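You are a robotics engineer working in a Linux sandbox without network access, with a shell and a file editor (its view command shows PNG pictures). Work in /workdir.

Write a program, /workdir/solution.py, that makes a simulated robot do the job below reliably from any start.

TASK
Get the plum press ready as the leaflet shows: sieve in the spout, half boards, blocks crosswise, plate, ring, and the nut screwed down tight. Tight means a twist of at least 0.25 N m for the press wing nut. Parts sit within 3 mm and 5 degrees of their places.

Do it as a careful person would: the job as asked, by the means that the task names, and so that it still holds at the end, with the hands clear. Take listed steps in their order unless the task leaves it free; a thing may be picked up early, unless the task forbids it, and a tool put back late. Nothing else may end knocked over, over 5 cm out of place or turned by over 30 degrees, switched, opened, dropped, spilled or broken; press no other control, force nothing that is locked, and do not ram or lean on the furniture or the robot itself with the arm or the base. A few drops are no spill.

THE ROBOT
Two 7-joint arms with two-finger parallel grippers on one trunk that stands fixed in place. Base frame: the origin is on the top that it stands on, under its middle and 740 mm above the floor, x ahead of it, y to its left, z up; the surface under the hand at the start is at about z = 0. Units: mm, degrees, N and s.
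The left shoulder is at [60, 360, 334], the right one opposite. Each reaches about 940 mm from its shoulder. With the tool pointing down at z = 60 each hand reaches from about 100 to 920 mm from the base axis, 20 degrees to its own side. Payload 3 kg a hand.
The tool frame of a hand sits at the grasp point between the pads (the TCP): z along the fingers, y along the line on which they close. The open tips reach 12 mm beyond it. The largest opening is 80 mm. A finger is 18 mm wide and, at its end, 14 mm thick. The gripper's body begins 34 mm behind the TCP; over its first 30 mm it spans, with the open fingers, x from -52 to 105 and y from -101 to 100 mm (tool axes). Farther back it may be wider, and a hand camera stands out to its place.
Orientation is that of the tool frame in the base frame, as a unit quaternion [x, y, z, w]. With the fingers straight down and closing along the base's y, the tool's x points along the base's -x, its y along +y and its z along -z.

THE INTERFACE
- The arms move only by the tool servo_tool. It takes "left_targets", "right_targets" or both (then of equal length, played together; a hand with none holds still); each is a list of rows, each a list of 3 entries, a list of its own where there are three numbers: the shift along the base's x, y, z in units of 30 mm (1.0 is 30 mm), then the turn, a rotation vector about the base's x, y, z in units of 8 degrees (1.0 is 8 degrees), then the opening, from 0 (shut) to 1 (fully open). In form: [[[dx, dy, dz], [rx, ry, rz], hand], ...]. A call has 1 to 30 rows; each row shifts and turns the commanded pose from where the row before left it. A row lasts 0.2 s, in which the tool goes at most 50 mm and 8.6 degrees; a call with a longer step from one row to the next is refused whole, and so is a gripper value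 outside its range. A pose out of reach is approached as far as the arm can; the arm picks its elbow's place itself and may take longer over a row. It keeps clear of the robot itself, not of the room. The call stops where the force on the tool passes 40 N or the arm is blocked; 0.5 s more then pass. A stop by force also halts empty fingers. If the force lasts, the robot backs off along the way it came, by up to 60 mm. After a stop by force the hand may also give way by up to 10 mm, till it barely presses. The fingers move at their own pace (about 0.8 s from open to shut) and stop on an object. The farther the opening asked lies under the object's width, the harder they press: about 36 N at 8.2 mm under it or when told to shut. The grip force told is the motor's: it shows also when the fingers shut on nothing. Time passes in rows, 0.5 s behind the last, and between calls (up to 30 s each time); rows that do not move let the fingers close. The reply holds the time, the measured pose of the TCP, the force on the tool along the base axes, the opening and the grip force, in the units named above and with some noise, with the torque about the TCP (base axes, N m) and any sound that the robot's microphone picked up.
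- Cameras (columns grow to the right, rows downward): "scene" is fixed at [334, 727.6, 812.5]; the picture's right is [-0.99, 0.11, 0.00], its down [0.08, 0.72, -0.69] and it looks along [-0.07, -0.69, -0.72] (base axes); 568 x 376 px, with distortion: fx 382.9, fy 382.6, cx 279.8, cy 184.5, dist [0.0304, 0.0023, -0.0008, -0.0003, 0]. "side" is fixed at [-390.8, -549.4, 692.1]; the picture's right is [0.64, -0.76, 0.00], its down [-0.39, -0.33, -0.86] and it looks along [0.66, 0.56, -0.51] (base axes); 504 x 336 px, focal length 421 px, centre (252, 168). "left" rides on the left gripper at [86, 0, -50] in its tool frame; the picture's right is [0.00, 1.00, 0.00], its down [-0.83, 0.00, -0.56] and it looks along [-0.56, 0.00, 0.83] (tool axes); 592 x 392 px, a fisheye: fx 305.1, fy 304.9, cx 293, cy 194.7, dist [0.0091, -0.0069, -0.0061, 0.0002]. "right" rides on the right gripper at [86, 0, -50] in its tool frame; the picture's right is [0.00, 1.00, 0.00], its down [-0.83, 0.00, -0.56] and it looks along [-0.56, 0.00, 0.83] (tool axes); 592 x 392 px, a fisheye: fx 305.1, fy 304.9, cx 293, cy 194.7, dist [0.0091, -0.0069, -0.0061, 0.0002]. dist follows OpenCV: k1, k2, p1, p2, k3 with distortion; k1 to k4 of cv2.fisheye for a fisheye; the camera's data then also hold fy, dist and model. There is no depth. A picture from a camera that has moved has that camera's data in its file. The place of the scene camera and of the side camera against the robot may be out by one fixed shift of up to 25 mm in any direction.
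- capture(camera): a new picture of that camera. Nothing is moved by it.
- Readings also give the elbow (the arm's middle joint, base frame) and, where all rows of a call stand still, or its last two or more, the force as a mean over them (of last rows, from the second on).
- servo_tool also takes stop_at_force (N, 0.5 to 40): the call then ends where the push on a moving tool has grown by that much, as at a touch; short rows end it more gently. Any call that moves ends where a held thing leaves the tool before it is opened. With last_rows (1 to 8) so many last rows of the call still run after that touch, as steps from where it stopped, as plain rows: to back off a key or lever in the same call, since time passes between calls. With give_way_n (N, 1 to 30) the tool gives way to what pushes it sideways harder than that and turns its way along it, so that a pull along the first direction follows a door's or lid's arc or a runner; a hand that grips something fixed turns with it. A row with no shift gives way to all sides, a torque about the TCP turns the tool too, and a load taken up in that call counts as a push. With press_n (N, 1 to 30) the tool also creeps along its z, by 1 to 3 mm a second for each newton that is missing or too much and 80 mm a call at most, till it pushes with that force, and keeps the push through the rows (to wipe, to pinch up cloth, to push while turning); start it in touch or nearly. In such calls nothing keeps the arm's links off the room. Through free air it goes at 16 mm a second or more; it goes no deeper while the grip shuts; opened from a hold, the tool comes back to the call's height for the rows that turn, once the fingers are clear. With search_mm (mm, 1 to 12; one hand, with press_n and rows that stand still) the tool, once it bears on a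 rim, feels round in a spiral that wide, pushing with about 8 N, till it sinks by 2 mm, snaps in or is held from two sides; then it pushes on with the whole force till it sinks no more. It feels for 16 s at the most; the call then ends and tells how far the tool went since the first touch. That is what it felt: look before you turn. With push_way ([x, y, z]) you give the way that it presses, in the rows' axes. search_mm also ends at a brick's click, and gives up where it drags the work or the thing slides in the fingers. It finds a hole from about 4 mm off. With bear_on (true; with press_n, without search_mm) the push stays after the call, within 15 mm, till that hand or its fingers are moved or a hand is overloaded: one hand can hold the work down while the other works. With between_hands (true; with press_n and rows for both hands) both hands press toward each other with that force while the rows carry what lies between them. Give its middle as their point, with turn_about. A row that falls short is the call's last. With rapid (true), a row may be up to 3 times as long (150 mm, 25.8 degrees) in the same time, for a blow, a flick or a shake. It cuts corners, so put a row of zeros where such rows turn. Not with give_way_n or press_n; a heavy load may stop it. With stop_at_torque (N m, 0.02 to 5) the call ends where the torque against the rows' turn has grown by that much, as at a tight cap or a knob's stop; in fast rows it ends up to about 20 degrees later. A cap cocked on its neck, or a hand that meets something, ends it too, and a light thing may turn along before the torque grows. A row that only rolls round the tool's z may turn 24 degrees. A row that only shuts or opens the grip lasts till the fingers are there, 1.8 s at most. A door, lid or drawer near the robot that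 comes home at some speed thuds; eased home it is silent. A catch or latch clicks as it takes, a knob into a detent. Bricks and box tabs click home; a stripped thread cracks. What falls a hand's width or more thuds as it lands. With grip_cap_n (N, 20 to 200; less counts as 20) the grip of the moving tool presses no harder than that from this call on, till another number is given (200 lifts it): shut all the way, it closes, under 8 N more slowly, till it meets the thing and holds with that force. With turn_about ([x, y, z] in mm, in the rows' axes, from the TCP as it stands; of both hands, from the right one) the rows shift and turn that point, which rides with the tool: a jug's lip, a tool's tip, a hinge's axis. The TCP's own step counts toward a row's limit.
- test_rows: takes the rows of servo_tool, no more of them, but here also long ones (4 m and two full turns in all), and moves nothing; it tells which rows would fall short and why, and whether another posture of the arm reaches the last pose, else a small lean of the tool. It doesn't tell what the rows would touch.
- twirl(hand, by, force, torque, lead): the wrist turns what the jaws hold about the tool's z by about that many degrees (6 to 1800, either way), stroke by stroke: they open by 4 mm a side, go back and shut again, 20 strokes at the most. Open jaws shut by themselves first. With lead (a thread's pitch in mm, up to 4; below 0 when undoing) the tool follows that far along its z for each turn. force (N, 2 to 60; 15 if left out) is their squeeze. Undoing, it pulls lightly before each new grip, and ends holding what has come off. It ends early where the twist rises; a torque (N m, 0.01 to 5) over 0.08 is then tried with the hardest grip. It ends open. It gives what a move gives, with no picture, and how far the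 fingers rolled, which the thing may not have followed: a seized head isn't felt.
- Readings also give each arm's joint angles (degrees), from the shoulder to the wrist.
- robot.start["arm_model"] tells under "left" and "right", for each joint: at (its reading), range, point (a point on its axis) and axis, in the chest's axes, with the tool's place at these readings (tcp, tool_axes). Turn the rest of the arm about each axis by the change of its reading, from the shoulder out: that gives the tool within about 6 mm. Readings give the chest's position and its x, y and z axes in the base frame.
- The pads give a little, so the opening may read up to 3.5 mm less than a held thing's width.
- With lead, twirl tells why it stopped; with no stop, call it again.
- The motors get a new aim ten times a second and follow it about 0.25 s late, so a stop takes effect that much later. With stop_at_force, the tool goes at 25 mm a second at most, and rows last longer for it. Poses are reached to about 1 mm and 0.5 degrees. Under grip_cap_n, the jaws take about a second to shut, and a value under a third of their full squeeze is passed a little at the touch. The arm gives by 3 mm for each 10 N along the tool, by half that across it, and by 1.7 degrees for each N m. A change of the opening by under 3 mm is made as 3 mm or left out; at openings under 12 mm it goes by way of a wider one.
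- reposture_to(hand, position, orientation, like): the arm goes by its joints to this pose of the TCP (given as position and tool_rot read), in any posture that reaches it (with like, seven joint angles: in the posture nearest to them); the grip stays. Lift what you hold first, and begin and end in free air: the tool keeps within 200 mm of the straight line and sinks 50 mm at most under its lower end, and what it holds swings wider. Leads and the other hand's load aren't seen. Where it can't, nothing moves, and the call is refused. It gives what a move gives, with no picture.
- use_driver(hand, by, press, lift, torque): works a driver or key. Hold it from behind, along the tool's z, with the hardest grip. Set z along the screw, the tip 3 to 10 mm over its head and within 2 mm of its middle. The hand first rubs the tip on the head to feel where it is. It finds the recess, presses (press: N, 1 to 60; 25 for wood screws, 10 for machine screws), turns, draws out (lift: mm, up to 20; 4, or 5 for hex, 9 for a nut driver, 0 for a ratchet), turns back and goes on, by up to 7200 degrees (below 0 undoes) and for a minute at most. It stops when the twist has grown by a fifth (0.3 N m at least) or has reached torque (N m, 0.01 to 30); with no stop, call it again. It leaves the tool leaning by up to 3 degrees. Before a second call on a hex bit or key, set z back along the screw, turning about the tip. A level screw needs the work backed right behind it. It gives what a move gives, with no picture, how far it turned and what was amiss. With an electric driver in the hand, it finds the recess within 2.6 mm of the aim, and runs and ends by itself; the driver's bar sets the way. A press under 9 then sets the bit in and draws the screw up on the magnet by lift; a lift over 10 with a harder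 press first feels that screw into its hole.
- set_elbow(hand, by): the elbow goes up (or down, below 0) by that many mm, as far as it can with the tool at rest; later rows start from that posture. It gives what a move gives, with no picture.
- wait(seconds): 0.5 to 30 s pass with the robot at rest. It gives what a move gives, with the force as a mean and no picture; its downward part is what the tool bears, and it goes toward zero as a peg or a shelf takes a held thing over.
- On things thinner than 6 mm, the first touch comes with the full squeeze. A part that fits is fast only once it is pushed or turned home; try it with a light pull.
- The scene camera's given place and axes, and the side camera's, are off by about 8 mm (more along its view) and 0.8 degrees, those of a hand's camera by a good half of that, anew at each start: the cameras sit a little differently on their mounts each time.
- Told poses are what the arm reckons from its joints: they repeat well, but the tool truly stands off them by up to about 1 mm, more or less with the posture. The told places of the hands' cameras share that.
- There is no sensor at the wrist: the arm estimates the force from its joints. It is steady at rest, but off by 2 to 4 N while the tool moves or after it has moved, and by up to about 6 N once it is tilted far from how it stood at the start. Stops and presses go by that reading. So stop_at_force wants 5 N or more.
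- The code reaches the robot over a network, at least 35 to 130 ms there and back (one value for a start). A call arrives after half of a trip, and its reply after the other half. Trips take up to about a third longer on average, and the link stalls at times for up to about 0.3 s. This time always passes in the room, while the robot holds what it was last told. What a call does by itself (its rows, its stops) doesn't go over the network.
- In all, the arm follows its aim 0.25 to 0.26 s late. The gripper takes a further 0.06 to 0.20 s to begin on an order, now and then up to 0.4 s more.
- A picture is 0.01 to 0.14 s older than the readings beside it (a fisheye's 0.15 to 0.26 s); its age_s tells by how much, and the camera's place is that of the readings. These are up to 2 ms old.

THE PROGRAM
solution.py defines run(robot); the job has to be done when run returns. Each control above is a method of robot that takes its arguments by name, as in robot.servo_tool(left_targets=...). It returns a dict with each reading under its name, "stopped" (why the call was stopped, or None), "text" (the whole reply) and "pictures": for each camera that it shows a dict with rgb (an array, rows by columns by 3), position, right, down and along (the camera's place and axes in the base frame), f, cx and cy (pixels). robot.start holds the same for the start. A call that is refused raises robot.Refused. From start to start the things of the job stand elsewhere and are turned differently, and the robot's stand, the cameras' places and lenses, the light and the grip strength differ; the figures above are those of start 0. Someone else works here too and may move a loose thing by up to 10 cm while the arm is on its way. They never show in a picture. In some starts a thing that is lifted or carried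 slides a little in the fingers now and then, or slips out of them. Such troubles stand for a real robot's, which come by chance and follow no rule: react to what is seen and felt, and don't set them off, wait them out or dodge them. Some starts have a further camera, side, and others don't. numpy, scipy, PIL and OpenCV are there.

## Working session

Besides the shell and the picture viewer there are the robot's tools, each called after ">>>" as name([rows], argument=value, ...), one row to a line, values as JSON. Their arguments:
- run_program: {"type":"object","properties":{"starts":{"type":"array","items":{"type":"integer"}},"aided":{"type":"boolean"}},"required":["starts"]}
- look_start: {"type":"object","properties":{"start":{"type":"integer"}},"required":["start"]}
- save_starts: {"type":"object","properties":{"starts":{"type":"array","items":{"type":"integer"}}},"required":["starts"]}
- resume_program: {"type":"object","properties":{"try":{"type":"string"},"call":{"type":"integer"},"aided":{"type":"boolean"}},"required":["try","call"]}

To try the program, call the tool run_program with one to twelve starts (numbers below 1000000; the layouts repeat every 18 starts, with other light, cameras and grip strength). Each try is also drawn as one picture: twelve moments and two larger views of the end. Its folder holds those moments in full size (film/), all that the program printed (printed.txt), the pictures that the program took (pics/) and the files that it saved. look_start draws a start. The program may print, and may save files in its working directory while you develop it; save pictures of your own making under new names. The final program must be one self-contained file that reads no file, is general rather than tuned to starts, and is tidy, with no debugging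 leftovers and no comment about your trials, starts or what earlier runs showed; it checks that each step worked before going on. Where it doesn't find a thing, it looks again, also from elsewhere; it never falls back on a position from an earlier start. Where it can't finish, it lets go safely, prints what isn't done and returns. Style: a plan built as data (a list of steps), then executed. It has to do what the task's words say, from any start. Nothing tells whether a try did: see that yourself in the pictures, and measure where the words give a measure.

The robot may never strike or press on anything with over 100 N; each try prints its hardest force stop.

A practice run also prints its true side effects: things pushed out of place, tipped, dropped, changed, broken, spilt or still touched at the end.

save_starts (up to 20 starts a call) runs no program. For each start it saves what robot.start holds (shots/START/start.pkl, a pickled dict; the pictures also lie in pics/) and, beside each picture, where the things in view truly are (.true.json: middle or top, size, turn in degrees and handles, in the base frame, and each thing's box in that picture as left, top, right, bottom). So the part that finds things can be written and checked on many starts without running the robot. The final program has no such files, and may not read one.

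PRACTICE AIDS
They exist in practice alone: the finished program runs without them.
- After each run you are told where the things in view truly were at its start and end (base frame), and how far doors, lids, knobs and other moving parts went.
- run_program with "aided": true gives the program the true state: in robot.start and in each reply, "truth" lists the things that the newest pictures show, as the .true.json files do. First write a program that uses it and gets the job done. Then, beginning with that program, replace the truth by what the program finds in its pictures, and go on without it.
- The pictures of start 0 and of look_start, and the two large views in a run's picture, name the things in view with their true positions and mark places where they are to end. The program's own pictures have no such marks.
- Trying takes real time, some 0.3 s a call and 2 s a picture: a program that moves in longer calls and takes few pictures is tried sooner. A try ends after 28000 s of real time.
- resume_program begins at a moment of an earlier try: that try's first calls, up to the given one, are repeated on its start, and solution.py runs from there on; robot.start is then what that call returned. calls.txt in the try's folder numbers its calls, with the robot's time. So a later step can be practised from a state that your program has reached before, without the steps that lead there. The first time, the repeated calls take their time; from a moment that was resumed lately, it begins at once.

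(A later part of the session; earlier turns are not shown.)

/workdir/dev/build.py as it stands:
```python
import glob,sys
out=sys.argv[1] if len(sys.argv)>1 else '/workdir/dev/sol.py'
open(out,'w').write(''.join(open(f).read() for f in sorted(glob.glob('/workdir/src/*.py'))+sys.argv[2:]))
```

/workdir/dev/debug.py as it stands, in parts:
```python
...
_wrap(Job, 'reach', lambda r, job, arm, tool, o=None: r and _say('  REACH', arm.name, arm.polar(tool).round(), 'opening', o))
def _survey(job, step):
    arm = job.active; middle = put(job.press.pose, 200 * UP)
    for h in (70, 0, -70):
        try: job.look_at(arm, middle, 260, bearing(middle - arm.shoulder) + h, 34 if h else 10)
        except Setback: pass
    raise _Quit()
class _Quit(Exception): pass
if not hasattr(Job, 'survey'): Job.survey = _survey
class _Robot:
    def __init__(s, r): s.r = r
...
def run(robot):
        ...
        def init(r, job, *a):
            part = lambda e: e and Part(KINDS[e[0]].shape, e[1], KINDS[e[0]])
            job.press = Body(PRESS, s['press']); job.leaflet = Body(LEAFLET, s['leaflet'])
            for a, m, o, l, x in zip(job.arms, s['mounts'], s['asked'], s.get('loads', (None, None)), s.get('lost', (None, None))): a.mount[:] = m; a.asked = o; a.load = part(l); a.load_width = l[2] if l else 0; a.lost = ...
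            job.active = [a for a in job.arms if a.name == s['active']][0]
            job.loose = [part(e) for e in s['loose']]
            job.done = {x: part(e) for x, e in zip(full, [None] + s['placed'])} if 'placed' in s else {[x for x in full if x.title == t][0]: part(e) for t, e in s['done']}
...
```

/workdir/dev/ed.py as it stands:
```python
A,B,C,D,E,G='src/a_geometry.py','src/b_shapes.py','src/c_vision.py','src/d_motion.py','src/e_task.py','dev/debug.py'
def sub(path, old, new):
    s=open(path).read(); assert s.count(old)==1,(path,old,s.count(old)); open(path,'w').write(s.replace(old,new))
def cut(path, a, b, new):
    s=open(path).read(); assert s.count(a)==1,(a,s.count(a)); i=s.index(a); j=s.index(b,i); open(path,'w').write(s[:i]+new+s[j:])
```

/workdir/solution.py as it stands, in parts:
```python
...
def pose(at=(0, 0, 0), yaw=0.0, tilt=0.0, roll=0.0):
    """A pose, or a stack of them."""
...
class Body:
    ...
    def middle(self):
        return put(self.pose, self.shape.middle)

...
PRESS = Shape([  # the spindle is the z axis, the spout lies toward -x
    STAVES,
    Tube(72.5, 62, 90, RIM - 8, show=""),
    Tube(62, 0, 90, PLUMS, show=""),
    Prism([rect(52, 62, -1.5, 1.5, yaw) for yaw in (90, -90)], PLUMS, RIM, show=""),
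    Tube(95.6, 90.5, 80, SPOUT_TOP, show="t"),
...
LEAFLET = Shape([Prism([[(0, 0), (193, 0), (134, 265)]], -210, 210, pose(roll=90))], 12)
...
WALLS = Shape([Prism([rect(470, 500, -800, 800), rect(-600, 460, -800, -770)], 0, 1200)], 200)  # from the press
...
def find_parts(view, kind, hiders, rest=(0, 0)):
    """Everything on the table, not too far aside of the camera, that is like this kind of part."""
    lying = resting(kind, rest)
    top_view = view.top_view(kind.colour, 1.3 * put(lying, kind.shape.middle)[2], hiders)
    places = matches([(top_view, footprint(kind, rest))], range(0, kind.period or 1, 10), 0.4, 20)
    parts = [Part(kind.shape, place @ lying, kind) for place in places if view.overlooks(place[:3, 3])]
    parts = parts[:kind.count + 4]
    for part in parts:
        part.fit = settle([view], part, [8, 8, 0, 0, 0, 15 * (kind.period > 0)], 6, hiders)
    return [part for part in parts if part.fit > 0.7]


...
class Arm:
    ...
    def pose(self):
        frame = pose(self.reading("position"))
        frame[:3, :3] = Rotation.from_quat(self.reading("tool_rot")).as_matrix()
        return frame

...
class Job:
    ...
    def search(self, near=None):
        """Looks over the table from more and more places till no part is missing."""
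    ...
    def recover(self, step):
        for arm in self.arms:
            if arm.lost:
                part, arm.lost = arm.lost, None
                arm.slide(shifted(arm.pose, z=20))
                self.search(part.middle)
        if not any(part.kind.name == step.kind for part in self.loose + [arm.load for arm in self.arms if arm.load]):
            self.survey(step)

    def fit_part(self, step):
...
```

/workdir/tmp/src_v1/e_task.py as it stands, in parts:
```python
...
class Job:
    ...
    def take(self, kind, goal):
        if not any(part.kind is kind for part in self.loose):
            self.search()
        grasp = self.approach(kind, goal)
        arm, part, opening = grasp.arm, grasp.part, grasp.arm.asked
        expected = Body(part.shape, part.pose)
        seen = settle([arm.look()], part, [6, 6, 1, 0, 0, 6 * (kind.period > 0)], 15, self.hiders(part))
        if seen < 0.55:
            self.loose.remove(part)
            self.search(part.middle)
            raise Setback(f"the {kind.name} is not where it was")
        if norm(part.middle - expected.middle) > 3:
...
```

```bash
cd /workdir && cat dev/drops.py dev/pic.py dev/stats.py; echo -----; cat dev/exp_drops.py; echo ----; cat tmp/t21.py; nproc; free -g
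```

```text
# loader for the drop data set
import sys,time; sys.path.insert(0,'/workdir/dev')
from pic import *
import sol
np.set_printoptions(precision=1,suppress=True,linewidth=200)
def job_of(s,k=0):
    class R: start=pickle.load(open(f'/workdir/shots/{k}/start.pkl','rb'))
    job=Job(R); part=lambda e: e and Part(KINDS[e[0]].shape,e[1],KINDS[e[0]])
    job.press=Body(PRESS,s['press']); job.leaflet=Body(LEAFLET,s['leaflet']); job.fixed.append(Body(WALLS,pose(s['press'][:3,3])))
    job.loose=[part(e) for e in s['loose']]; job.done={[x for x in PLAN if x.title==t][0]:part(e) for t,e in s['done']}
    for a,m in zip(job.arms,s['mounts']): a.mount[:]=m
    job.active=[a for a in job.arms if a.name==s['active']][0]
    return job
def sample(run,i):
    d=pickle.load(open(f'/workdir/runs/{run}/drops.pkl','rb'))[i]; D,P=load(run); job=job_of(d['state'])
    vs=[view(P[n],d['state']['mounts'][P[n][1]=='right']) for n in d['pics']]
    return d,job,[v[0] for v in vs],[v[1] for v in vs]
def everything(prefix='020'):
    for f in sorted(glob.glob(f'/workdir/runs/{prefix}*/drops.pkl')):
        for i in range(len(pickle.load(open(f,'rb')))): yield f.split('/')[-2],i
# usage: pic.py run out cols scale n1 n2 ... : montage of the looks with my call numbers, fits drawn in
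import sys,glob,pickle; sys.path.insert(0,'/workdir/dev')
from sol import *
import json
def load(run):
    D=pickle.load(open(f'/workdir/runs/{run}/debug.pkl','rb'))
    fs=[f for f in sorted(glob.glob(f'/workdir/runs/{run}/pics/*.png'),key=lambda f:int(f.split('/')[-1].split('_')[0])) if '/000_' not in f]
    fs=fs[len(fs)-len(D[2]):]
    return D,{n:(f,h,w) for f,(n,h,w) in zip(fs,D[2])}
def view(entry,mount):
    f,h,w=entry; j=json.load(open(f[:-3]+'json')); j=j.get('camera',j); j['rgb']=cv2.imread(f)[...,::-1].copy(); return View(j,mount.copy(),w),j['rgb']
def draw(im,v,body,col,sc):
    i=body.shape.visible(put(inv(body.pose),v.eye))
    for x,y in (v.project(put(body.pose,body.shape.points[i]))+.5)*sc-.5: cv2.circle(im,(int(round(x)),int(round(y))),1 if sc>1.4 else 0,col,-1)
def mont(ims,cols,out):
    while len(ims)%cols: ims.append(ims[0]*0)
    cv2.imwrite(out,np.vstack([np.hstack(ims[r:r+cols]) for r in range(0,len(ims),cols)]))
if __name__=='__main__':
    run,out,cols,sc=sys.argv[1],sys.argv[2],int(sys.argv[3]),float(sys.argv[4]); D,P=load(run); ims=[]
    for n in map(int,sys.argv[5:]):
        n=min(P,key=lambda m:abs(m-n)); fits=[s for s in D[0] if s[0]==n and s[1] in KINDS]
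        im=cv2.resize(cv2.imread(P[n][0]),None,fx=sc,fy=sc,interpolation=cv2.INTER_CUBIC)
        if fits:
            s=max(fits,key=lambda s:s[4]); v,_=view(P[n],s[5]); draw(im,v,Body(KINDS[s[1]].shape,s[3]),(0,255,0),sc)
        cv2.putText(im,f'{n} {P[n][1]}',(3,14),0,.5,(0,255,255),1); ims.append(im)
    mont(ims,cols,out)
# usage: stats.py RUNPREFIX : per step, stops of the last descent and final errors
import sys,glob,re,collections
import numpy as np
S=collections.defaultdict(list); F=collections.defaultdict(list); Q=[]
for f in sorted(glob.glob(f'/workdir/runs/{sys.argv[1]}*/debug.txt')):
    step=None; last=[]; k=f.split('/')[-2].split('start')[1]
    for l in open(f):
        m=re.match(r'\[\d+ \d+\] +(.*)',l); 
        if not m: continue
        t=m.group(1)
        if t.startswith('STEP'): step=t[5:]; last=[]
        elif t.startswith('fit') and 'in hand' in t: last=[]; F[t.split()[1]+' hand'].append(float(t.split()[4]))
        elif t.startswith('fit'): F[t.split()[1]].append(float(t.split()[2]))
        elif t.startswith('slide'): last.append(round(float(re.findall(r'-?\d+\.\d*',t)[2])))
        elif t.startswith('ERROR'): S[step].append(f"{k}:{','.join(map(str,last))}({re.findall(r'[0-9]+\.[0-9]*',t)[0]})")
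for s in S: print(s,' '.join(S[s]))
for s in F: print(s,len(F[s]),np.quantile(F[s],[0,.05,.1,.25,.5,.9]).round(2))
-----

# ---- data set of drops: normal flow up to step K, then every part is dropped at a random moment
_rng = np.random.default_rng()
_DROPS = []
class _Dropped(Exception): pass
_play = Arm.play
_MODE = {'k': None, 'armed': None}
def _play2(arm, rows, **o):
    if arm.load and _MODE['armed'] and len(rows) > 5 and not o:
        lo, hi = _MODE['armed']; _MODE['armed'] = None
        cutat = max(1, int(len(rows) * _rng.uniform(lo, hi)))
        rows = rows[:cutat] + [[r[0], r[1], (arm.width + 25) / 80 if arm.width < 55 else 1] for r in (rows[cutat:] + [[[0, 0, 0], [0, 0, 0], 0]] * 3)[:3]]
        load, arm.load = arm.load, None; arm.asked = rows[-1][2] * 80
        _play(arm, rows[-30:] if False else rows)
        raise _Dropped(arm, Part(load.shape, arm.pose @ load.pose, load.kind))
    return _play(arm, rows, **o)
Arm.play = _play2
_deliver = Job.deliver
_NAME = {'sieve': 'sieve', 'board': 'board', 'block': 'block', 'plate': 'plate', 'ring': 'ring', 'nut': 'nut'}
def _truth(job):
    seen = {}
    for n, t in _TR[-6:]:
        for e in t: seen[(e['name'], tuple(np.round(np.array(e['centre']) / 4)))] = e
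    return list(seen.values())
def _drop_one(job, step, span):
    kind = KINDS[step.kind]
    arm = next((a for a in job.arms if a.load), None) or job.take(kind, job.press.pose @ pose(step.at, step.yaw))
    _MODE['armed'] = span
    try:
        _deliver(job, arm, step); _MODE['armed'] = None
        job.set_aside(arm, job.press.pose @ pose(step.at, step.yaw)); return
    except _Dropped as d: lost = d.args[1]
    _MODE['armed'] = None
    _say('DROPPED', kind.name, lost.middle)
    arm.slide(shifted(arm.pose, z=30))
    on_press = norm((lost.middle - job.press.pose[:3, 3])[:2]) < 110
    spot = job.press.pose[:3, 3] if on_press else lost.middle
    for again in range(2):
        st = _state(job); vs = job.view_cross(spot)
        job.robot.capture(camera='scene')
        new = [e for e in _truth(job) if kind.name in e['name'] and all(norm(b.middle - e['centre']) > 8 for b in job.loose + job.placed + _GONE)]
        _say('  CROSS', spot, [(e['centre'], e['tilt']) for e in new])
        _DROPS.append(dict(kind=kind.name, lost=lost.pose, spot=spot, pics=[v.n for v in vs], state=st, new=new, truth=_truth(job), gone=[g.middle for g in _GONE]))
        _pickle.dump(_DROPS, open('drops.pkl', 'wb'))
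        if not new or norm((new[0]['centre'] - spot)[:2]) < 110: break
        spot = np.array(new[0]['centre'])
    for e in new:
        g = Body(Shape([Tube(0.5 * max(e['size']) if kind.name != 'block' else 30, 0, -15, 15, show='')] + [Tube(3, 0, -1, 1)]), pose(e['centre'])); _GONE.append(g); job.fixed.append(g)
_GONE = []
def run(robot):
    robot = _Robot(robot); job = Job(robot); job.find_press(PLAN[0]); job.done[PLAN[0]] = None
    K = int(_rng.choice([1, 2, 3, 4, 5, 6, 7, 8, 9, 10, 11, 12], p=np.array([.5, 1.5, 1.5, 2, 2, 2, 2, 1.5, 1.5, 1, .5, .5]) / 16.5)); _say('K', K)
    try:
        for i, step in enumerate(PLAN[1:13], 1):
            for attempt in range(3):
                try:
                    if i < K: job.done[step] = job.fit_part(step)
                    else: _drop_one(job, step, (0.8, 1.0) if i == K else (0.1, 0.7))
                    break
                except (Setback, robot.Refused, _Quit) as e:
                    _say('SETBACK', repr(e)); _MODE['armed'] = None
                    for a in job.arms: a.lost = None
            if job.arms[0].readings['t'] > 700: break
    finally: _say('END cpu', round(_time.process_time())); _pickle.dump((_ST, _STATES, _PIC, _TR), open('debug.pkl', 'wb'))
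----
import sys; sys.path.insert(0,'/workdir/dev')
from drops import *
ims=[]
for r,i in (('0',0),('1',0),('1',3),('15',0),('4',1),('7',0),('7',6),('11',1),('16',7)):
    d,job,vs,rgb=sample('020_start'+r,i); im=rgb[0][...,::-1].copy(); cv2.putText(im,f'{r}:{i} {d["kind"]} z{vs[0].eye[2]:.0f}',(3,14),0,.5,(0,255,255),1); ims.append(im)
mont(ims,3,'tmp/m.png')
2
               total        used        free      shared  buff/cache   available
Mem:               3           0           3           0           0           3
Swap:              0           0           0
```

```bash
cd /workdir && python - <<'EOF'
exec(open('dev/ed.py').read())
sub(E,"            self.survey(step)\n","            self.search()\n")
sub(E,"        for part in parts:\n            for arm, touch, shift in islice","        for part in (part for part in parts if part.middle[2] < 30):\n            for arm, touch, shift in islice")
sub(G,"job.press = Body(PRESS, s['press']); job.leaflet = Body(LEAFLET, s['leaflet'])","job.press = Body(PRESS, s['press']); job.leaflet = Body(LEAFLET, s['leaflet']); job.fixed.append(Body(WALLS, pose(s['press'][:3, 3])))")
sub('dev/pic.py',"if '/000_' not in f]","if '/000_' not in f and 'scene' not in f]")
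s=open(G).read()
i=s.index("def _survey"); j=s.index("class _Quit")
s=s[:i]+s[j:]
s=s.replace("if not hasattr(Job, 'survey'): Job.survey = _survey\n","")
open(G,'w').write(s)
EOF
python dev/build.py && python dev/build.py solution.py dev/debug.py && python tmp/t21.py && echo ok
```

```text
ok
```

View /workdir/tmp/m.png

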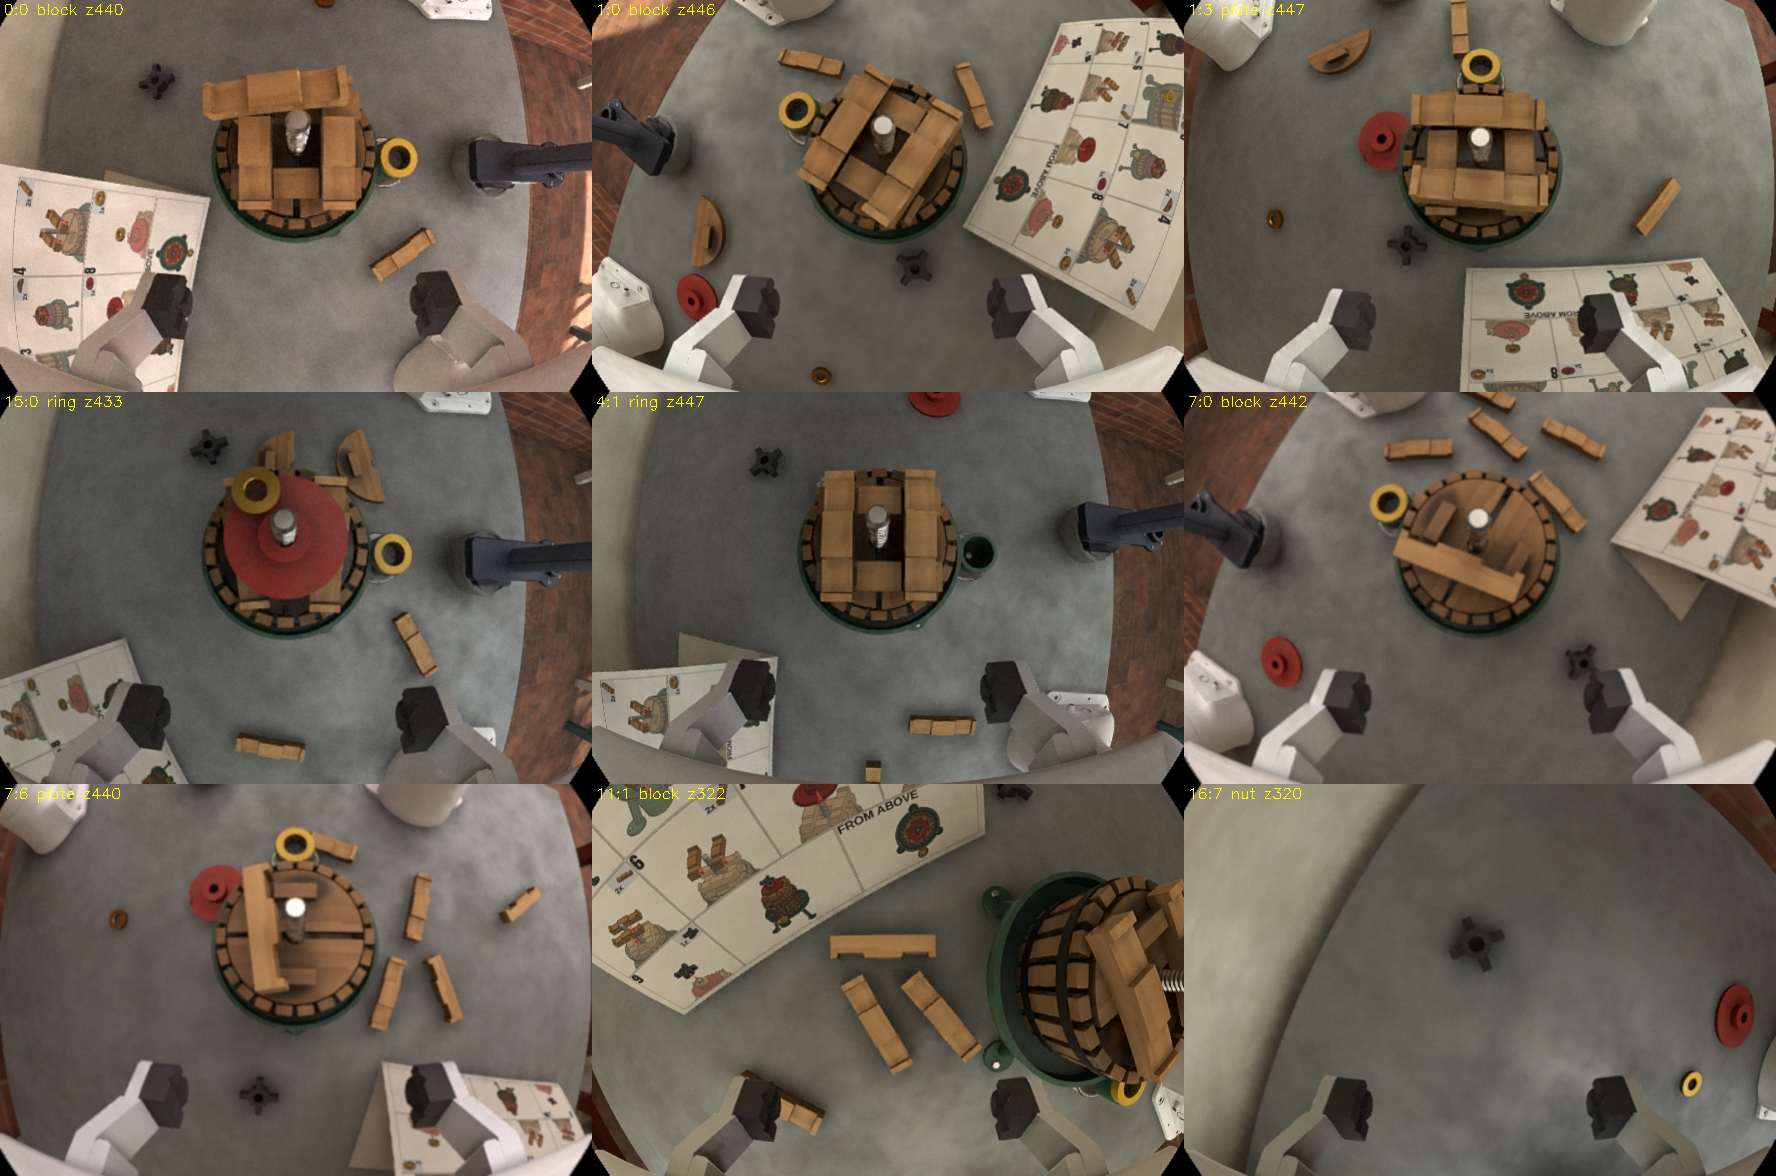

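>>> run_program(starts=[18,19,21,22,25,29,30,33,34,35], aided=true)

```text
start 18: the program ran to its end; ended at 809 s after 488 calls; force stops 0; side effects: none; picture: runs/021_start18/film.png
truly, at the start (base frame, mm): half board middle [169.0, -170.0, 14.0], turned -71.0 degrees; half board middle [388.0, -116.0, 14.0], turned -73.0 degrees; notched block middle [140.0, 132.0, 11.0], turned 33.0 degrees; notched block middle [231.0, 238.0, 11.0], turned 0.0 degrees; notched block middle [224.0, 303.0, 11.0], turned 9.0 degrees; notched block middle [288.0, 172.0, 11.0], turned -15.0 degrees; notched block middle [354.0, 246.0, 11.0], turned 3.0 degrees; notched block middle [347.0, 301.0, 11.0], turned 3.0 degrees; pressure plate middle [230.0, -385.0, 11.0], turned -112.0 degrees; thrust ring middle [248.0, -282.0, 5.0], turned -82.0 degrees; juice sieve middle [291.0, -204.0, 15.0], turned -81.0 degrees; press wing nut middle [515.0, -136.0, 12.0], turned -83.0 degrees; press leaflet middle [569.0, 227.0, 133.0], turned -104.0 degrees
truly, at the end (base frame, mm): half board middle [267.0, 1.0, 178.0], turned 89.0 degrees; half board middle [332.0, -1.0, 178.0], turned -90.0 degrees; notched block middle [300.0, 32.0, 223.0], turned 0.0 degrees; notched block middle [268.0, 0.0, 206.0], turned -90.0 degrees; notched block middle [332.0, 0.0, 206.0], turned -90.0 degrees; notched block middle [299.0, -32.0, 223.0], turned -180.0 degrees; notched block middle [300.0, 32.0, 189.0], turned 0.0 degrees; notched block middle [301.0, -32.0, 189.0], turned 0.0 degrees; pressure plate middle [300.0, 0.0, 244.0], turned -16.0 degrees; thrust ring middle [301.0, -1.0, 259.0], turned -38.0 degrees; juice sieve middle [183.0, 0.0, 99.0], turned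 99.0 degrees; press wing nut middle [300.0, 0.0, 276.0], turned -31.0 degrees
layer 3, block 2: the block had to be drawn into the open
plate: the plate did not go in
The press is ready.

start 19: the program ran to its end; ended at 954 s after 524 calls; force stops 0; side effects: none; picture: runs/021_start19/film.png
truly, at the start (base frame, mm): half board middle [170.0, 10.0, 14.0], turned -79.0 degrees; half board middle [373.0, -56.0, 14.0], turned -99.0 degrees; notched block middle [169.0, 235.0, 11.0], turned 12.0 degrees; notched block middle [278.0, 324.0, 11.0], turned 33.0 degrees; notched block middle [182.0, 456.0, 11.0], turned -1.0 degrees; notched block middle [411.0, 310.0, 11.0], turned -42.0 degrees; notched block middle [403.0, 391.0, 11.0], turned 7.0 degrees; notched block middle [382.0, 478.0, 11.0], turned 0.0 degrees; pressure plate middle [174.0, -208.0, 11.0], turned -59.0 degrees; thrust ring middle [429.0, -203.0, 5.0], turned -99.0 degrees; juice sieve middle [585.0, -20.0, 15.0], turned -70.0 degrees; press wing nut middle [459.0, 45.0, 12.0], turned -94.0 degrees; press leaflet middle [590.0, 341.0, 133.0], turned -90.0 degrees
truly, at the end (base frame, mm): half board middle [319.0, 150.0, 178.0], turned 90.0 degrees; half board middle [381.0, 150.0, 178.0], turned -90.0 degrees; notched block middle [350.0, 118.0, 223.0], turned 0.0 degrees; notched block middle [318.0, 149.0, 206.0], turned -90.0 degrees; notched block middle [350.0, 117.0, 189.0], turned 0.0 degrees; notched block middle [350.0, 181.0, 223.0], turned 0.0 degrees; notched block middle [381.0, 150.0, 206.0], turned -90.0 degrees; notched block middle [350.0, 182.0, 189.0], turned 0.0 degrees; pressure plate middle [349.0, 150.0, 244.0], turned -41.0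 degrees; thrust ring middle [351.0, 150.0, 259.0], turned 117.0 degrees; juice sieve middle [233.0, 150.0, 99.0], turned 37.0 degrees; press wing nut middle [350.0, 150.0, 276.0], turned -44.0 degrees
near half board: the board has to be taken another way
near half board: the board slipped out of the hand
layer 3, block 1: the block had to be drawn into the open
layer 3, block 2: the block had to be drawn into the open
ring: the ring slipped out of the hand
The press is ready.

start 21: the program ran to its end; ended at 767 s after 469 calls; force stops 0; side effects: none; picture: runs/021_start21/film.png
truly, at the start (base frame, mm): half board middle [218.0, -268.0, 14.0], turned -60.0 degrees; half board middle [362.0, -184.0, 14.0], turned -113.0 degrees; notched block middle [251.0, 105.0, 11.0], turned -26.0 degrees; notched block middle [219.0, 198.0, 11.0], turned -9.0 degrees; notched block middle [199.0, 273.0, 11.0], turned -1.0 degrees; notched block middle [433.0, 126.0, 11.0], turned -4.0 degrees; notched block middle [345.0, 189.0, 11.0], turned 20.0 degrees; notched block middle [358.0, 293.0, 11.0], turned 24.0 degrees; pressure plate middle [276.0, -448.0, 11.0], turned -113.0 degrees; thrust ring middle [382.0, -362.0, 5.0], turned -63.0 degrees; juice sieve middle [472.0, -276.0, 15.0], turned -125.0 degrees; press wing nut middle [500.0, -180.0, 12.0], turned -101.0 degrees; press leaflet middle [651.0, 182.0, 133.0], turned -74.0 degrees
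truly, at the end (base frame, mm): half board middle [381.0, -49.0, 178.0], turned -90.0 degrees; half board middle [318.0, -50.0, 178.0], turned 90.0 degrees; notched block middle [350.0, -18.0, 223.0], turned 180.0 degrees; notched block middle [318.0, -50.0, 206.0], turned -90.0 degrees; notched block middle [349.0, -83.0, 223.0], turned 0.0 degrees; notched block middle [350.0, -18.0, 189.0], turned 0.0 degrees; notched block middle [382.0, -51.0, 206.0], turned -90.0 degrees; notched block middle [350.0, -83.0, 189.0], turned 0.0 degrees; pressure plate middle [350.0, -51.0, 244.0], turned -52.0 degrees; thrust ring middle [350.0, -50.0, 259.0], turned -18.0 degrees; juice sieve middle [234.0, -50.0, 99.0], turned 9.0 degrees; press wing nut middle [350.0, -50.0, 275.0], turned -49.0 degrees
near half board: the board has to be taken another way
The press is ready.

start 22: the program crashed; ended at 559 s after 334 calls; force stops 2, the hardest at 45 N; side effects: press block is still touched; picture: runs/021_start22/film.png
truly, at the start (base frame, mm): half board middle [230.0, -96.0, 14.0], turned -126.0 degrees; half board middle [402.0, -123.0, 14.0], turned -99.0 degrees; notched block middle [271.0, 218.0, 11.0], turned 25.0 degrees; notched block middle [252.0, 302.0, 11.0], turned -4.0 degrees; notched block middle [284.0, 395.0, 11.0], turned -31.0 degrees; notched block middle [497.0, 121.0, 11.0], turned 18.0 degrees; notched block middle [419.0, 213.0, 11.0], turned -7.0 degrees; notched block middle [426.0, 364.0, 11.0], turned 23.0 degrees; pressure plate middle [218.0, -278.0, 11.0], turned -95.0 degrees; thrust ring middle [434.0, -306.0, 5.0], turned -57.0 degrees; juice sieve middle [510.0, -222.0, 15.0], turned -93.0 degrees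; press wing nut middle [530.0, -105.0, 12.0], turned -54.0 degrees; press leaflet middle [632.0, 393.0, 133.0], turned -98.0 degrees
truly, at the end (base frame, mm): half board middle [318.0, 50.0, 178.0], turned 91.0 degrees; half board middle [381.0, 49.0, 178.0], turned -90.0 degrees; notched block middle [349.0, 18.0, 223.0], turned 0.0 degrees; notched block middle [350.0, 18.0, 189.0], turned 0.0 degrees; notched block middle [383.0, 50.0, 206.0], turned -90.0 degrees; notched block middle [360.0, 420.0, 28.0], turned 91.0 degrees; notched block middle [318.0, 50.0, 206.0], turned -90.0 degrees; notched block middle [350.0, 82.0, 189.0], turned 0.0 degrees; pressure plate middle [218.0, -278.0, 11.0], turned -95.0 degrees; thrust ring middle [434.0, -306.0, 5.0], turned -57.0 degrees; juice sieve middle [233.0, 50.0, 99.0], turned 26.0 degrees; press wing nut middle [530.0, -105.0, 12.0], turned -54.0 degrees; press leaflet middle [632.0, 393.0, 133.0], turned -98.0 degrees; enamel beaker middle [233.0, 50.0, 26.0], turned -90.0 degrees
near half board: the board has to be taken another way
layer 3, block 2: the block slipped out of the hand
layer 3, block 2: the block is not to be seen in the hand
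layer 3, block 2: the block is not to be seen in the hand
layer 3, block 2: the block is not to be seen in the hand
layer 3, block 2: the block met something above the table
Traceback (most recent call last):
  File "solution.py", line 1437, in run
    try: _run(_Robot(robot))
         ~~~~^^^^^^^^^^^^^^^
  File "solution.py", line 1329, in run
    job.done[step] = getattr(job, step.action)(step)
                     ~~~~~~~~~~~~~~~~~~~~~~~~~^^^^^^
  File "solution.py", line 1413, in g
    try: return f(job, step)
                ~^^^^^^^^^^^
  File "solution.py", line 1244, in fit_part
    self.set_aside(arm, self.press.pose @ place)
    ~~~~~~~~~~~~~~^^^^^^^^^^^^^^^^^^^^^^^^^^^^^^
  File "solution.py", line 1161, in set_aside
    grasps = self.grasps([part for part in parts if np.isfinite(costs[part])], goal, self.bodies())
  File "solution.py", line 1043, in grasps
    kind, grasps = parts[0].kind, []
                   ~~~~~^^^
IndexError: list index out of range

start 25: the program ran to its end; ended at 892 s after 488 calls; force stops 0; side effects: none; picture: runs/021_start25/film.png
truly, at the start (base frame, mm): half board middle [145.0, 31.0, 14.0], turned -58.0 degrees; half board middle [445.0, 11.0, 14.0], turned -98.0 degrees; notched block middle [187.0, 254.0, 11.0], turned 31.0 degrees; notched block middle [279.0, 337.0, 11.0], turned -15.0 degrees; notched block middle [221.0, 398.0, 11.0], turned -1.0 degrees; notched block middle [409.0, 285.0, 11.0], turned -18.0 degrees; notched block middle [384.0, 398.0, 11.0], turned 4.0 degrees; notched block middle [381.0, 483.0, 11.0], turned 19.0 degrees; pressure plate middle [143.0, -163.0, 11.0], turned -78.0 degrees; thrust ring middle [292.0, -139.0, 5.0], turned -108.0 degrees; juice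 sieve middle [442.0, -154.0, 15.0], turned -89.0 degrees; press wing nut middle [561.0, 98.0, 12.0], turned -94.0 degrees; press leaflet middle [650.0, 465.0, 133.0], turned -102.0 degrees
truly, at the end (base frame, mm): half board middle [319.0, 150.0, 178.0], turned 90.0 degrees; half board middle [382.0, 151.0, 178.0], turned -90.0 degrees; notched block middle [350.0, 118.0, 223.0], turned 0.0 degrees; notched block middle [318.0, 150.0, 206.0], turned -90.0 degrees; notched block middle [382.0, 150.0, 206.0], turned -90.0 degrees; notched block middle [350.0, 182.0, 223.0], turned 0.0 degrees; notched block middle [351.0, 182.0, 189.0], turned 0.0 degrees; notched block middle [350.0, 117.0, 189.0], turned 0.0 degrees; pressure plate middle [350.0, 149.0, 244.0], turned -48.0 degrees; thrust ring middle [350.0, 150.0, 259.0], turned -108.0 degrees; juice sieve middle [233.0, 149.0, 99.0], turned 30.0 degrees; press wing nut middle [350.0, 150.0, 276.0], turned -43.0 degrees
layer 2, block 2: the block is not where it was
layer 3, block 1: the block had to be drawn into the open
layer 3, block 1: the block has shifted
layer 3, block 2: the block had to be drawn into the open
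layer 3, block 2: the block is not where it was
The press is ready.

start 29: the program ran to its end; ended at 1027 s after 509 calls; force stops 0; side effects: none; picture: runs/021_start29/film.png
truly, at the start (base frame, mm): half board middle [178.0, -275.0, 14.0], turned -87.0 degrees; half board middle [455.0, -330.0, 14.0], turned -98.0 degrees; notched block middle [376.0, -27.0, 11.0], turned 10.0 degrees; notched block middle [212.0, 62.0, 11.0], turned 9.0 degrees; notched block middle [147.0, 118.0, 11.0], turned -4.0 degrees; notched block middle [404.0, 31.0, 11.0], turned -3.0 degrees; notched block middle [282.0, 113.0, 11.0], turned 2.0 degrees; notched block middle [295.0, 198.0, 11.0], turned 36.0 degrees; pressure plate middle [162.0, -485.0, 11.0], turned -74.0 degrees; thrust ring middle [318.0, -483.0, 5.0], turned -114.0 degrees; juice sieve middle [370.0, -392.0, 15.0], turned -75.0 degrees; press wing nut middle [573.0, -261.0, 12.0], turned -69.0 degrees; enamel beaker middle [233.0, -150.0, 26.0], turned -90.0 degrees
truly, at the end (base frame, mm): half board middle [320.0, -151.0, 178.0], turned 90.0 degrees; half board middle [381.0, -150.0, 178.0], turned -90.0 degrees; notched block middle [350.0, -118.0, 223.0], turned -1.0 degrees; notched block middle [383.0, -150.0, 206.0], turned -90.0 degrees; notched block middle [317.0, -150.0, 206.0], turned -91.0 degrees; notched block middle [349.0, -183.0, 223.0], turned 0.0 degrees; notched block middle [350.0, -118.0, 189.0], turned 0.0 degrees; notched block middle [349.0, -182.0, 189.0], turned 0.0 degrees; pressure plate middle [350.0, -150.0, 244.0], turned 31.0 degrees; thrust ring middle [350.0, -150.0, 259.0], turned -39.0 degrees; juice sieve middle [233.0, -150.0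, 99.0], turned 61.0 degrees; press wing nut middle [350.0, -150.0, 276.0], turned -39.0 degrees
near half board: the board had to be drawn into the open
near half board: the board is not where it was
near half board: the board had to be drawn into the open
near half board: the board is not where it was
near half board: the board had to be drawn into the open
layer 3, block 2: the block is not where it was
layer 3, block 2: the block had to be drawn into the open
layer 3, block 2: the block has shifted
The press is ready.

start 30: the program ran to its end; ended at 1180 s after 828 calls; force stops 0; side effects: none; picture: runs/021_start30/film.png
truly, at the start (base frame, mm): half board middle [176.0, -260.0, 14.0], turned -85.0 degrees; half board middle [296.0, -268.0, 14.0], turned -121.0 degrees; notched block middle [218.0, 69.0, 11.0], turned -14.0 degrees; notched block middle [196.0, 160.0, 11.0], turned 16.0 degrees; notched block middle [225.0, 279.0, 11.0], turned -11.0 degrees; notched block middle [467.0, 124.0, 11.0], turned -11.0 degrees; notched block middle [344.0, 96.0, 11.0], turned -31.0 degrees; notched block middle [437.0, 267.0, 11.0], turned 40.0 degrees; pressure plate middle [283.0, -444.0, 11.0], turned -89.0 degrees; thrust ring middle [479.0, -395.0, 5.0], turned -89.0 degrees; juice sieve middle [480.0, -338.0, 15.0], turned -98.0 degrees; press wing nut middle [448.0, -236.0, 12.0], turned -71.0 degrees
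truly, at the end (base frame, mm): half board middle [319.0, -49.0, 178.0], turned 90.0 degrees; half board middle [382.0, -50.0, 178.0], turned -89.0 degrees; notched block middle [220.0, 65.0, 12.0], turned -14.0 degrees; notched block middle [318.0, -50.0, 206.0], turned -90.0 degrees; notched block middle [351.0, -82.0, 189.0], turned 0.0 degrees; notched block middle [382.0, -50.0, 206.0], turned -90.0 degrees; notched block middle [350.0, -82.0, 223.0], turned 180.0 degrees; notched block middle [350.0, -18.0, 189.0], turned 0.0 degrees; pressure plate middle [283.0, -444.0, 11.0], turned -89.0 degrees; thrust ring middle [479.0, -395.0, 5.0], turned -89.0 degrees; juice sieve middle [233.0, -50.0, 99.0], turned -12.0 degrees; press wing nut middle [448.0, -236.0, 12.0], turned -71.0 degrees; enamel beaker middle [233.0, -50.0, 26.0], turned -90.0 degrees
layer 3, block 1: the block slipped out of the hand
layer 3, block 1: the block is not where it was
layer 3, block 1: the block is not where it was
layer 3, block 1: the block is not where it was
layer 3, block 1: the block is not where it was
layer 3, block 1: the block slipped out of the hand
layer 3, block 2: the block is not where it was
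layer 3, block 2: the block is not where it was
layer 3, block 2: the block is not where it was
layer 3, block 2: the block is not where it was
layer 3, block 2: no block is to be seen
layer 3, block 2: the block is not where it was
layer 3, block 2: the block is not where it was
layer 3, block 2: the block is not where it was
layer 3, block 2: the block is not where it was
layer 3, block 2: the block is not where it was
layer 3, block 2: the block is not where it was
layer 3, block 2: the block is not where it was
Not done: layer 3, block 2; plate; ring; nut on the spindle; nut screwed down tight; hands clear

start 33: the program ran to its end; ended at 936 s after 570 calls; force stops 0; side effects: none; picture: runs/021_start33/film.png
truly, at the start (base frame, mm): half board middle [198.0, -140.0, 14.0], turned -74.0 degrees; half board middle [320.0, -212.0, 14.0], turned -86.0 degrees; notched block middle [187.0, 139.0, 11.0], turned -17.0 degrees; notched block middle [134.0, 221.0, 11.0], turned 25.0 degrees; notched block middle [276.0, 350.0, 11.0], turned 4.0 degrees; notched block middle [319.0, 137.0, 11.0], turned 22.0 degrees; notched block middle [344.0, 235.0, 11.0], turned 0.0 degrees; notched block middle [317.0, 287.0, 11.0], turned -9.0 degrees; pressure plate middle [207.0, -364.0, 11.0], turned -109.0 degrees; thrust ring middle [353.0, -346.0, 5.0], turned -120.0 degrees; juice sieve middle [473.0, -264.0, 15.0], turned -114.0 degrees; press wing nut middle [419.0, -172.0, 12.0], turned -73.0 degrees; press leaflet middle [582.0, 350.0, 133.0], turned -72.0 degrees
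truly, at the end (base frame, mm): half board middle [269.0, 0.0, 178.0], turned 91.0 degrees; half board middle [331.0, 0.0, 178.0], turned -90.0 degrees; notched block middle [300.0, 33.0, 189.0], turned 180.0 degrees; notched block middle [300.0, 33.0, 223.0], turned 0.0 degrees; notched block middle [299.0, -33.0, 189.0], turned 0.0 degrees; notched block middle [300.0, -33.0, 223.0], turned 0.0 degrees; notched block middle [331.0, 0.0, 206.0], turned -90.0 degrees; notched block middle [268.0, 0.0, 206.0], turned -90.0 degrees; pressure plate middle [299.0, 0.0, 244.0], turned -48.0 degrees; thrust ring middle [300.0, 0.0, 259.0], turned -82.0 degrees; juice sieve middle [183.0, 0.0, 99.0], turned 65.0 degrees; press wing nut middle [300.0, 0.0, 275.0], turned -60.0 degrees; press leaflet middle [582.0, 350.0, 133.0], turned -72.0 degrees
near half board: the board has to be taken another way
layer 1, block 2: the block was not caught
layer 1, block 2: the block slipped out of the hand
layer 2, block 1: the block slipped out of the hand
layer 3, block 1: the block has to be taken another way
layer 3, block 2: the block had to be drawn into the open
layer 3, block 2: the block slipped out of the hand
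The press is ready.

start 34: the program ran to its end; ended at 1005 s after 528 calls; force stops 0; side effects: none; picture: runs/021_start34/film.png
truly, at the start (base frame, mm): half board middle [66.0, -140.0, 14.0], turned -121.0 degrees; half board middle [441.0, -74.0, 14.0], turned -54.0 degrees; notched block middle [165.0, 85.0, 11.0], turned 0.0 degrees; notched block middle [104.0, 132.0, 11.0], turned 0.0 degrees; notched block middle [154.0, 222.0, 11.0], turned 9.0 degrees; notched block middle [402.0, 177.0, 11.0], turned 3.0 degrees; notched block middle [371.0, 238.0, 11.0], turned 4.0 degrees; notched block middle [308.0, 350.0, 11.0], turned -18.0 degrees; pressure plate middle [206.0, -366.0, 11.0], turned -125.0 degrees; thrust ring middle [259.0, -238.0, 5.0], turned -111.0 degrees; juice sieve middle [417.0, -324.0, 15.0], turned -55.0 degrees; press wing nut middle [441.0, -193.0, 12.0], turned -84.0 degrees; press leaflet middle [623.0, 368.0, 133.0], turned -88.0 degrees
truly, at the end (base frame, mm): half board middle [270.0, 0.0, 178.0], turned 90.0 degrees; half board middle [331.0, 0.0, 178.0], turned -90.0 degrees; notched block middle [300.0, 32.0, 223.0], turned 180.0 degrees; notched block middle [299.0, -32.0, 223.0], turned 0.0 degrees; notched block middle [267.0, -1.0, 206.0], turned -90.0 degrees; notched block middle [333.0, -1.0, 206.0], turned -90.0 degrees; notched block middle [300.0, 32.0, 189.0], turned 0.0 degrees; notched block middle [300.0, -32.0, 189.0], turned 0.0 degrees; pressure plate middle [300.0, -1.0, 244.0], turned -48.0 degrees; thrust ring middle [300.0, -1.0, 259.0], turned -37.0 degrees; juice sieve middle [183.0, 0.0, 99.0], turned 130.0 degrees; press wing nut middle [300.0, 0.0, 276.0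], turned -25.0 degrees
near half board: the board had to be drawn into the open
near half board: the board is not where it was
near half board: the board has to be taken another way
layer 1, block 2: the block was not caught
layer 3, block 1: the block has to be taken another way
The press is ready.

start 35: the program ran to its end; ended at 760 s after 452 calls; force stops 0; side effects: none; picture: runs/021_start35/film.png
truly, at the start (base frame, mm): half board middle [235.0, -282.0, 14.0], turned -82.0 degrees; half board middle [350.0, -213.0, 14.0], turned -104.0 degrees; notched block middle [254.0, 83.0, 11.0], turned 19.0 degrees; notched block middle [180.0, 171.0, 11.0], turned -22.0 degrees; notched block middle [162.0, 261.0, 11.0], turned 10.0 degrees; notched block middle [407.0, 91.0, 11.0], turned 15.0 degrees; notched block middle [379.0, 173.0, 11.0], turned 30.0 degrees; notched block middle [307.0, 281.0, 11.0], turned -4.0 degrees; pressure plate middle [265.0, -425.0, 11.0], turned -102.0 degrees; thrust ring middle [368.0, -335.0, 5.0], turned -124.0 degrees; juice sieve middle [567.0, -257.0, 15.0], turned -79.0 degrees; press wing nut middle [466.0, -229.0, 12.0], turned -61.0 degrees; press leaflet middle [691.0, 193.0, 133.0], turned -87.0 degrees
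truly, at the end (base frame, mm): half board middle [381.0, -50.0, 178.0], turned -90.0 degrees; half board middle [319.0, -50.0, 178.0], turned 90.0 degrees; notched block middle [350.0, -17.0, 223.0], turned 0.0 degrees; notched block middle [317.0, -50.0, 206.0], turned -90.0 degrees; notched block middle [350.0, -83.0, 223.0], turned 0.0 degrees; notched block middle [383.0, -50.0, 206.0], turned -90.0 degrees; notched block middle [350.0, -18.0, 189.0], turned 0.0 degrees; notched block middle [350.0, -82.0, 189.0], turned 0.0 degrees; pressure plate middle [350.0, -50.0, 244.0], turned -45.0 degrees; thrust ring middle [350.0, -50.0, 259.0], turned -93.0 degrees; juice sieve middle [233.0, -49.0, 99.0], turned 79.0 degrees; press wing nut middle [350.0, -50.0, 276.0], turned 58.0 degrees
layer 3, block 2: the block had to be drawn into the open
The press is ready.
```

```bash
cd /workdir; grep -n "slipped" runs/021_start22/debug.txt | head -1; awk '/STEP layer 3, block 2/{f=1} f' runs/021_start22/debug.txt | cut -c1-190 | head -70
```

```text
221:[295 443] SETBACK Setback('the block slipped out of the hand')
[285 425] STEP layer 3, block 2
[289 436]   jaws 37.0 -> 36.6 F [0.6 2.4 1.5]
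[289 436]   travel left [ 474.  -32.   68. -130.  -30.    0.] err [ 0.4 -0.2 -0.7  0.  -0.2  0.1] q [  22.   26.    4.  125.   23.   54. -154.]
[289 436]   REACH left [ 474.  -32.   23. -130.  -30.    0.] opening 37.0
[291 437]    fit block  0.94 moved [ 0.  -0.  -0.4  0.   0.  -0.4] at [497.4 121.1  -0.4]  pic 291
[293 440]   slide left err [-0.8 -0.1 -0.3  0.  -0.1  0.1] F [-0.6  0.6  1.1] w 36.6 None
[294 442]   jaws 0 -> 23.5 F [-0.5  0.7  0.9]
[295 442]   STOPPED servo_tool stopped in row 5 (left hand): the held thing left the tool; the commanded pose is now the measured one
[295 443] SETBACK Setback('the block slipped out of the hand')
[295 443] STEP layer 3, block 2
[299 453]   travel left [535. -27. 350.  27.  34.  -0.] err [ 1.2 -0.4  0.  -0.2 -0.1  0.2] q [ 11.  18.  13.  90.  10. 103.  24.]
[305 466]   jaws 37.0 -> 37.0 F [ 2.1  1.4 -0.1]
[305 466]   travel left [ 473.  -32.   68. -130.  -30.    0.] err [-0.6  0.1 -0.1 -0.  -0.1  0.1] q [  21.   26.    6.  126.   23.   53. -154.]
[305 466]   REACH left [ 473.  -32.   23. -130.  -30.    0.] opening 37.0
[307 467]    fit block  0.94 moved [ 0.9  0.4 -0.4  0.   0.   0.1] at [496.2 120.3  -0.4]  pic 307
[309 470]   slide left err [-0.1  0.9 -0.5 -0.  -0.1  0.1] F [-0.4  1.5  1. ] w 37.0 None
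[310 472]   jaws 0 -> 23.6 F [-0.1  1.5  1.4]
[313 474]    fit block in hand 0.66 moved [ 6.9  2.8  1.   0.2 -0.6  0.5] at [503.4 122.8  45.4] pic 313 best of 189
[316 497]   travel left [300.   5.  67. -95. -31.  -0.] err [-0.4 -0.4  0.5  0.1  0.3  0. ] q [   6.    5.  -19.  162.   59.   37. -158.]
[316 497]   REACH left [300.   5.  22. -95. -31.  -0.] opening None
[318 498]    fit block in hand 0.56 moved [-0.8 -4.3  1.4  1.5  0.2  0.8] at [357.6 425.5  46.9] pic 318 best of 189
[318 498] SETBACK Setback('the block is not to be seen in the hand')
[318 498] STEP layer 3, block 2
[320 515]   travel left [300.   5.  67. -95. -31.  -0.] err [-0.   0.3 -0.3  0.  -0.3 -0.1] q [   6.    5.  -19.  162.   60.   37. -159.]
[320 515]   REACH left [300.   5.  22. -95. -31.  -0.] opening None
[322 516]    fit block in hand 0.57 moved [-1.6 -7.1 32.9 14.9 -0.1  1.1] at [357.7 422.9  77.8] pic 322 best of 189
[322 516] SETBACK Setback('the block is not to be seen in the hand')
[322 516] STEP layer 3, block 2
[324 532]   travel left [300.   5.  67. -95. -31.  -0.] err [ 0.1  0.2 -0.2  0.  -0.3 -0.1] q [   6.    5.  -19.  162.   60.   37. -159.]
[324 532]   REACH left [300.   5.  22. -95. -31.  -0.] opening None
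[326 533]    fit block in hand 0.60 moved [-2.1 -7.6 33.3 15.5 -0.1  1.6] at [357.2 422.4  78.2] pic 326 best of 189
[326 533] SETBACK Setback('the block is not to be seen in the hand')
[326 533] STEP layer 3, block 2
[328 550]   travel left [300.   5.  67. -95. -31.  -0.] err [ 0.2  0.4  0.8 -0.3  0.3  0. ] q [   6.    5.  -19.  162.   59.   38. -158.]
[328 550]   REACH left [300.   5.  22. -95. -31.  -0.] opening None
[330 551]    fit block in hand 0.63 moved [ 2.2 -8.1 51.8 35.  -0.2 -1.5] at [361.2 421.9  97.3] pic 330 best of 189
[331 551]   STOPPED servo_tool stopped in row 8 (left hand): the force on the tool passed its limit at 40 N (the readings are from after the stop); the commanded pose is now the measured one
[331 555]   slide left err [ 0.7  1.8 27.8 17.4  0.1 -0.9] F [ 1.2  2.7 -1.6] w 23.6 stopped in row 8 (left hand): the force on the tool passed its limit at 40 N (the readings are from after
[332 555]   STOPPED servo_tool stopped in row 1 (left hand): the force on the tool changed by as much as was asked; the commanded pose now lies on the row's line, as far along as the tool go
[332 556]   slide left err [ 0.9  0.9 43.8 16.9 -0.  -0.9] F [ 1.8  0.4 -1.2] w 23.6 stopped in row 1 (left hand): the force on the tool changed by as much as was asked; the commanded pose n
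[333 556]   STOPPED servo_tool stopped in row 2 (left hand): the force on the tool changed by as much as was asked; the commanded pose now lies on the row's line, as far along as the tool go
[333 557]   slide left err [ 1.1  1.4 44.1 16.8 -0.  -0.9] F [ 2.5 -0.2  0.9] w 23.6 stopped in row 2 (left hand): the force on the tool changed by as much as was asked; the commanded pose n
[334 557]   STOPPED servo_tool stopped in row 6 (left hand): the force on the tool passed its limit at 45 N (the readings are from after the stop); the commanded pose is now the measured one
[334 559]   slide left err [ 2.5  5.6  8.7 11.5 -0.2 -0. ] F [ 3.   1.8 -1.7] w 23.6 stopped in row 6 (left hand): the force on the tool passed its limit at 45 N (the readings are from after
[334 559] SETBACK Setback('the block met something above the table')
[334 559] STEP layer 3, block 2
[334 559] SETBACK IndexError('list index out of range')
[334 559] END cpu 126
```

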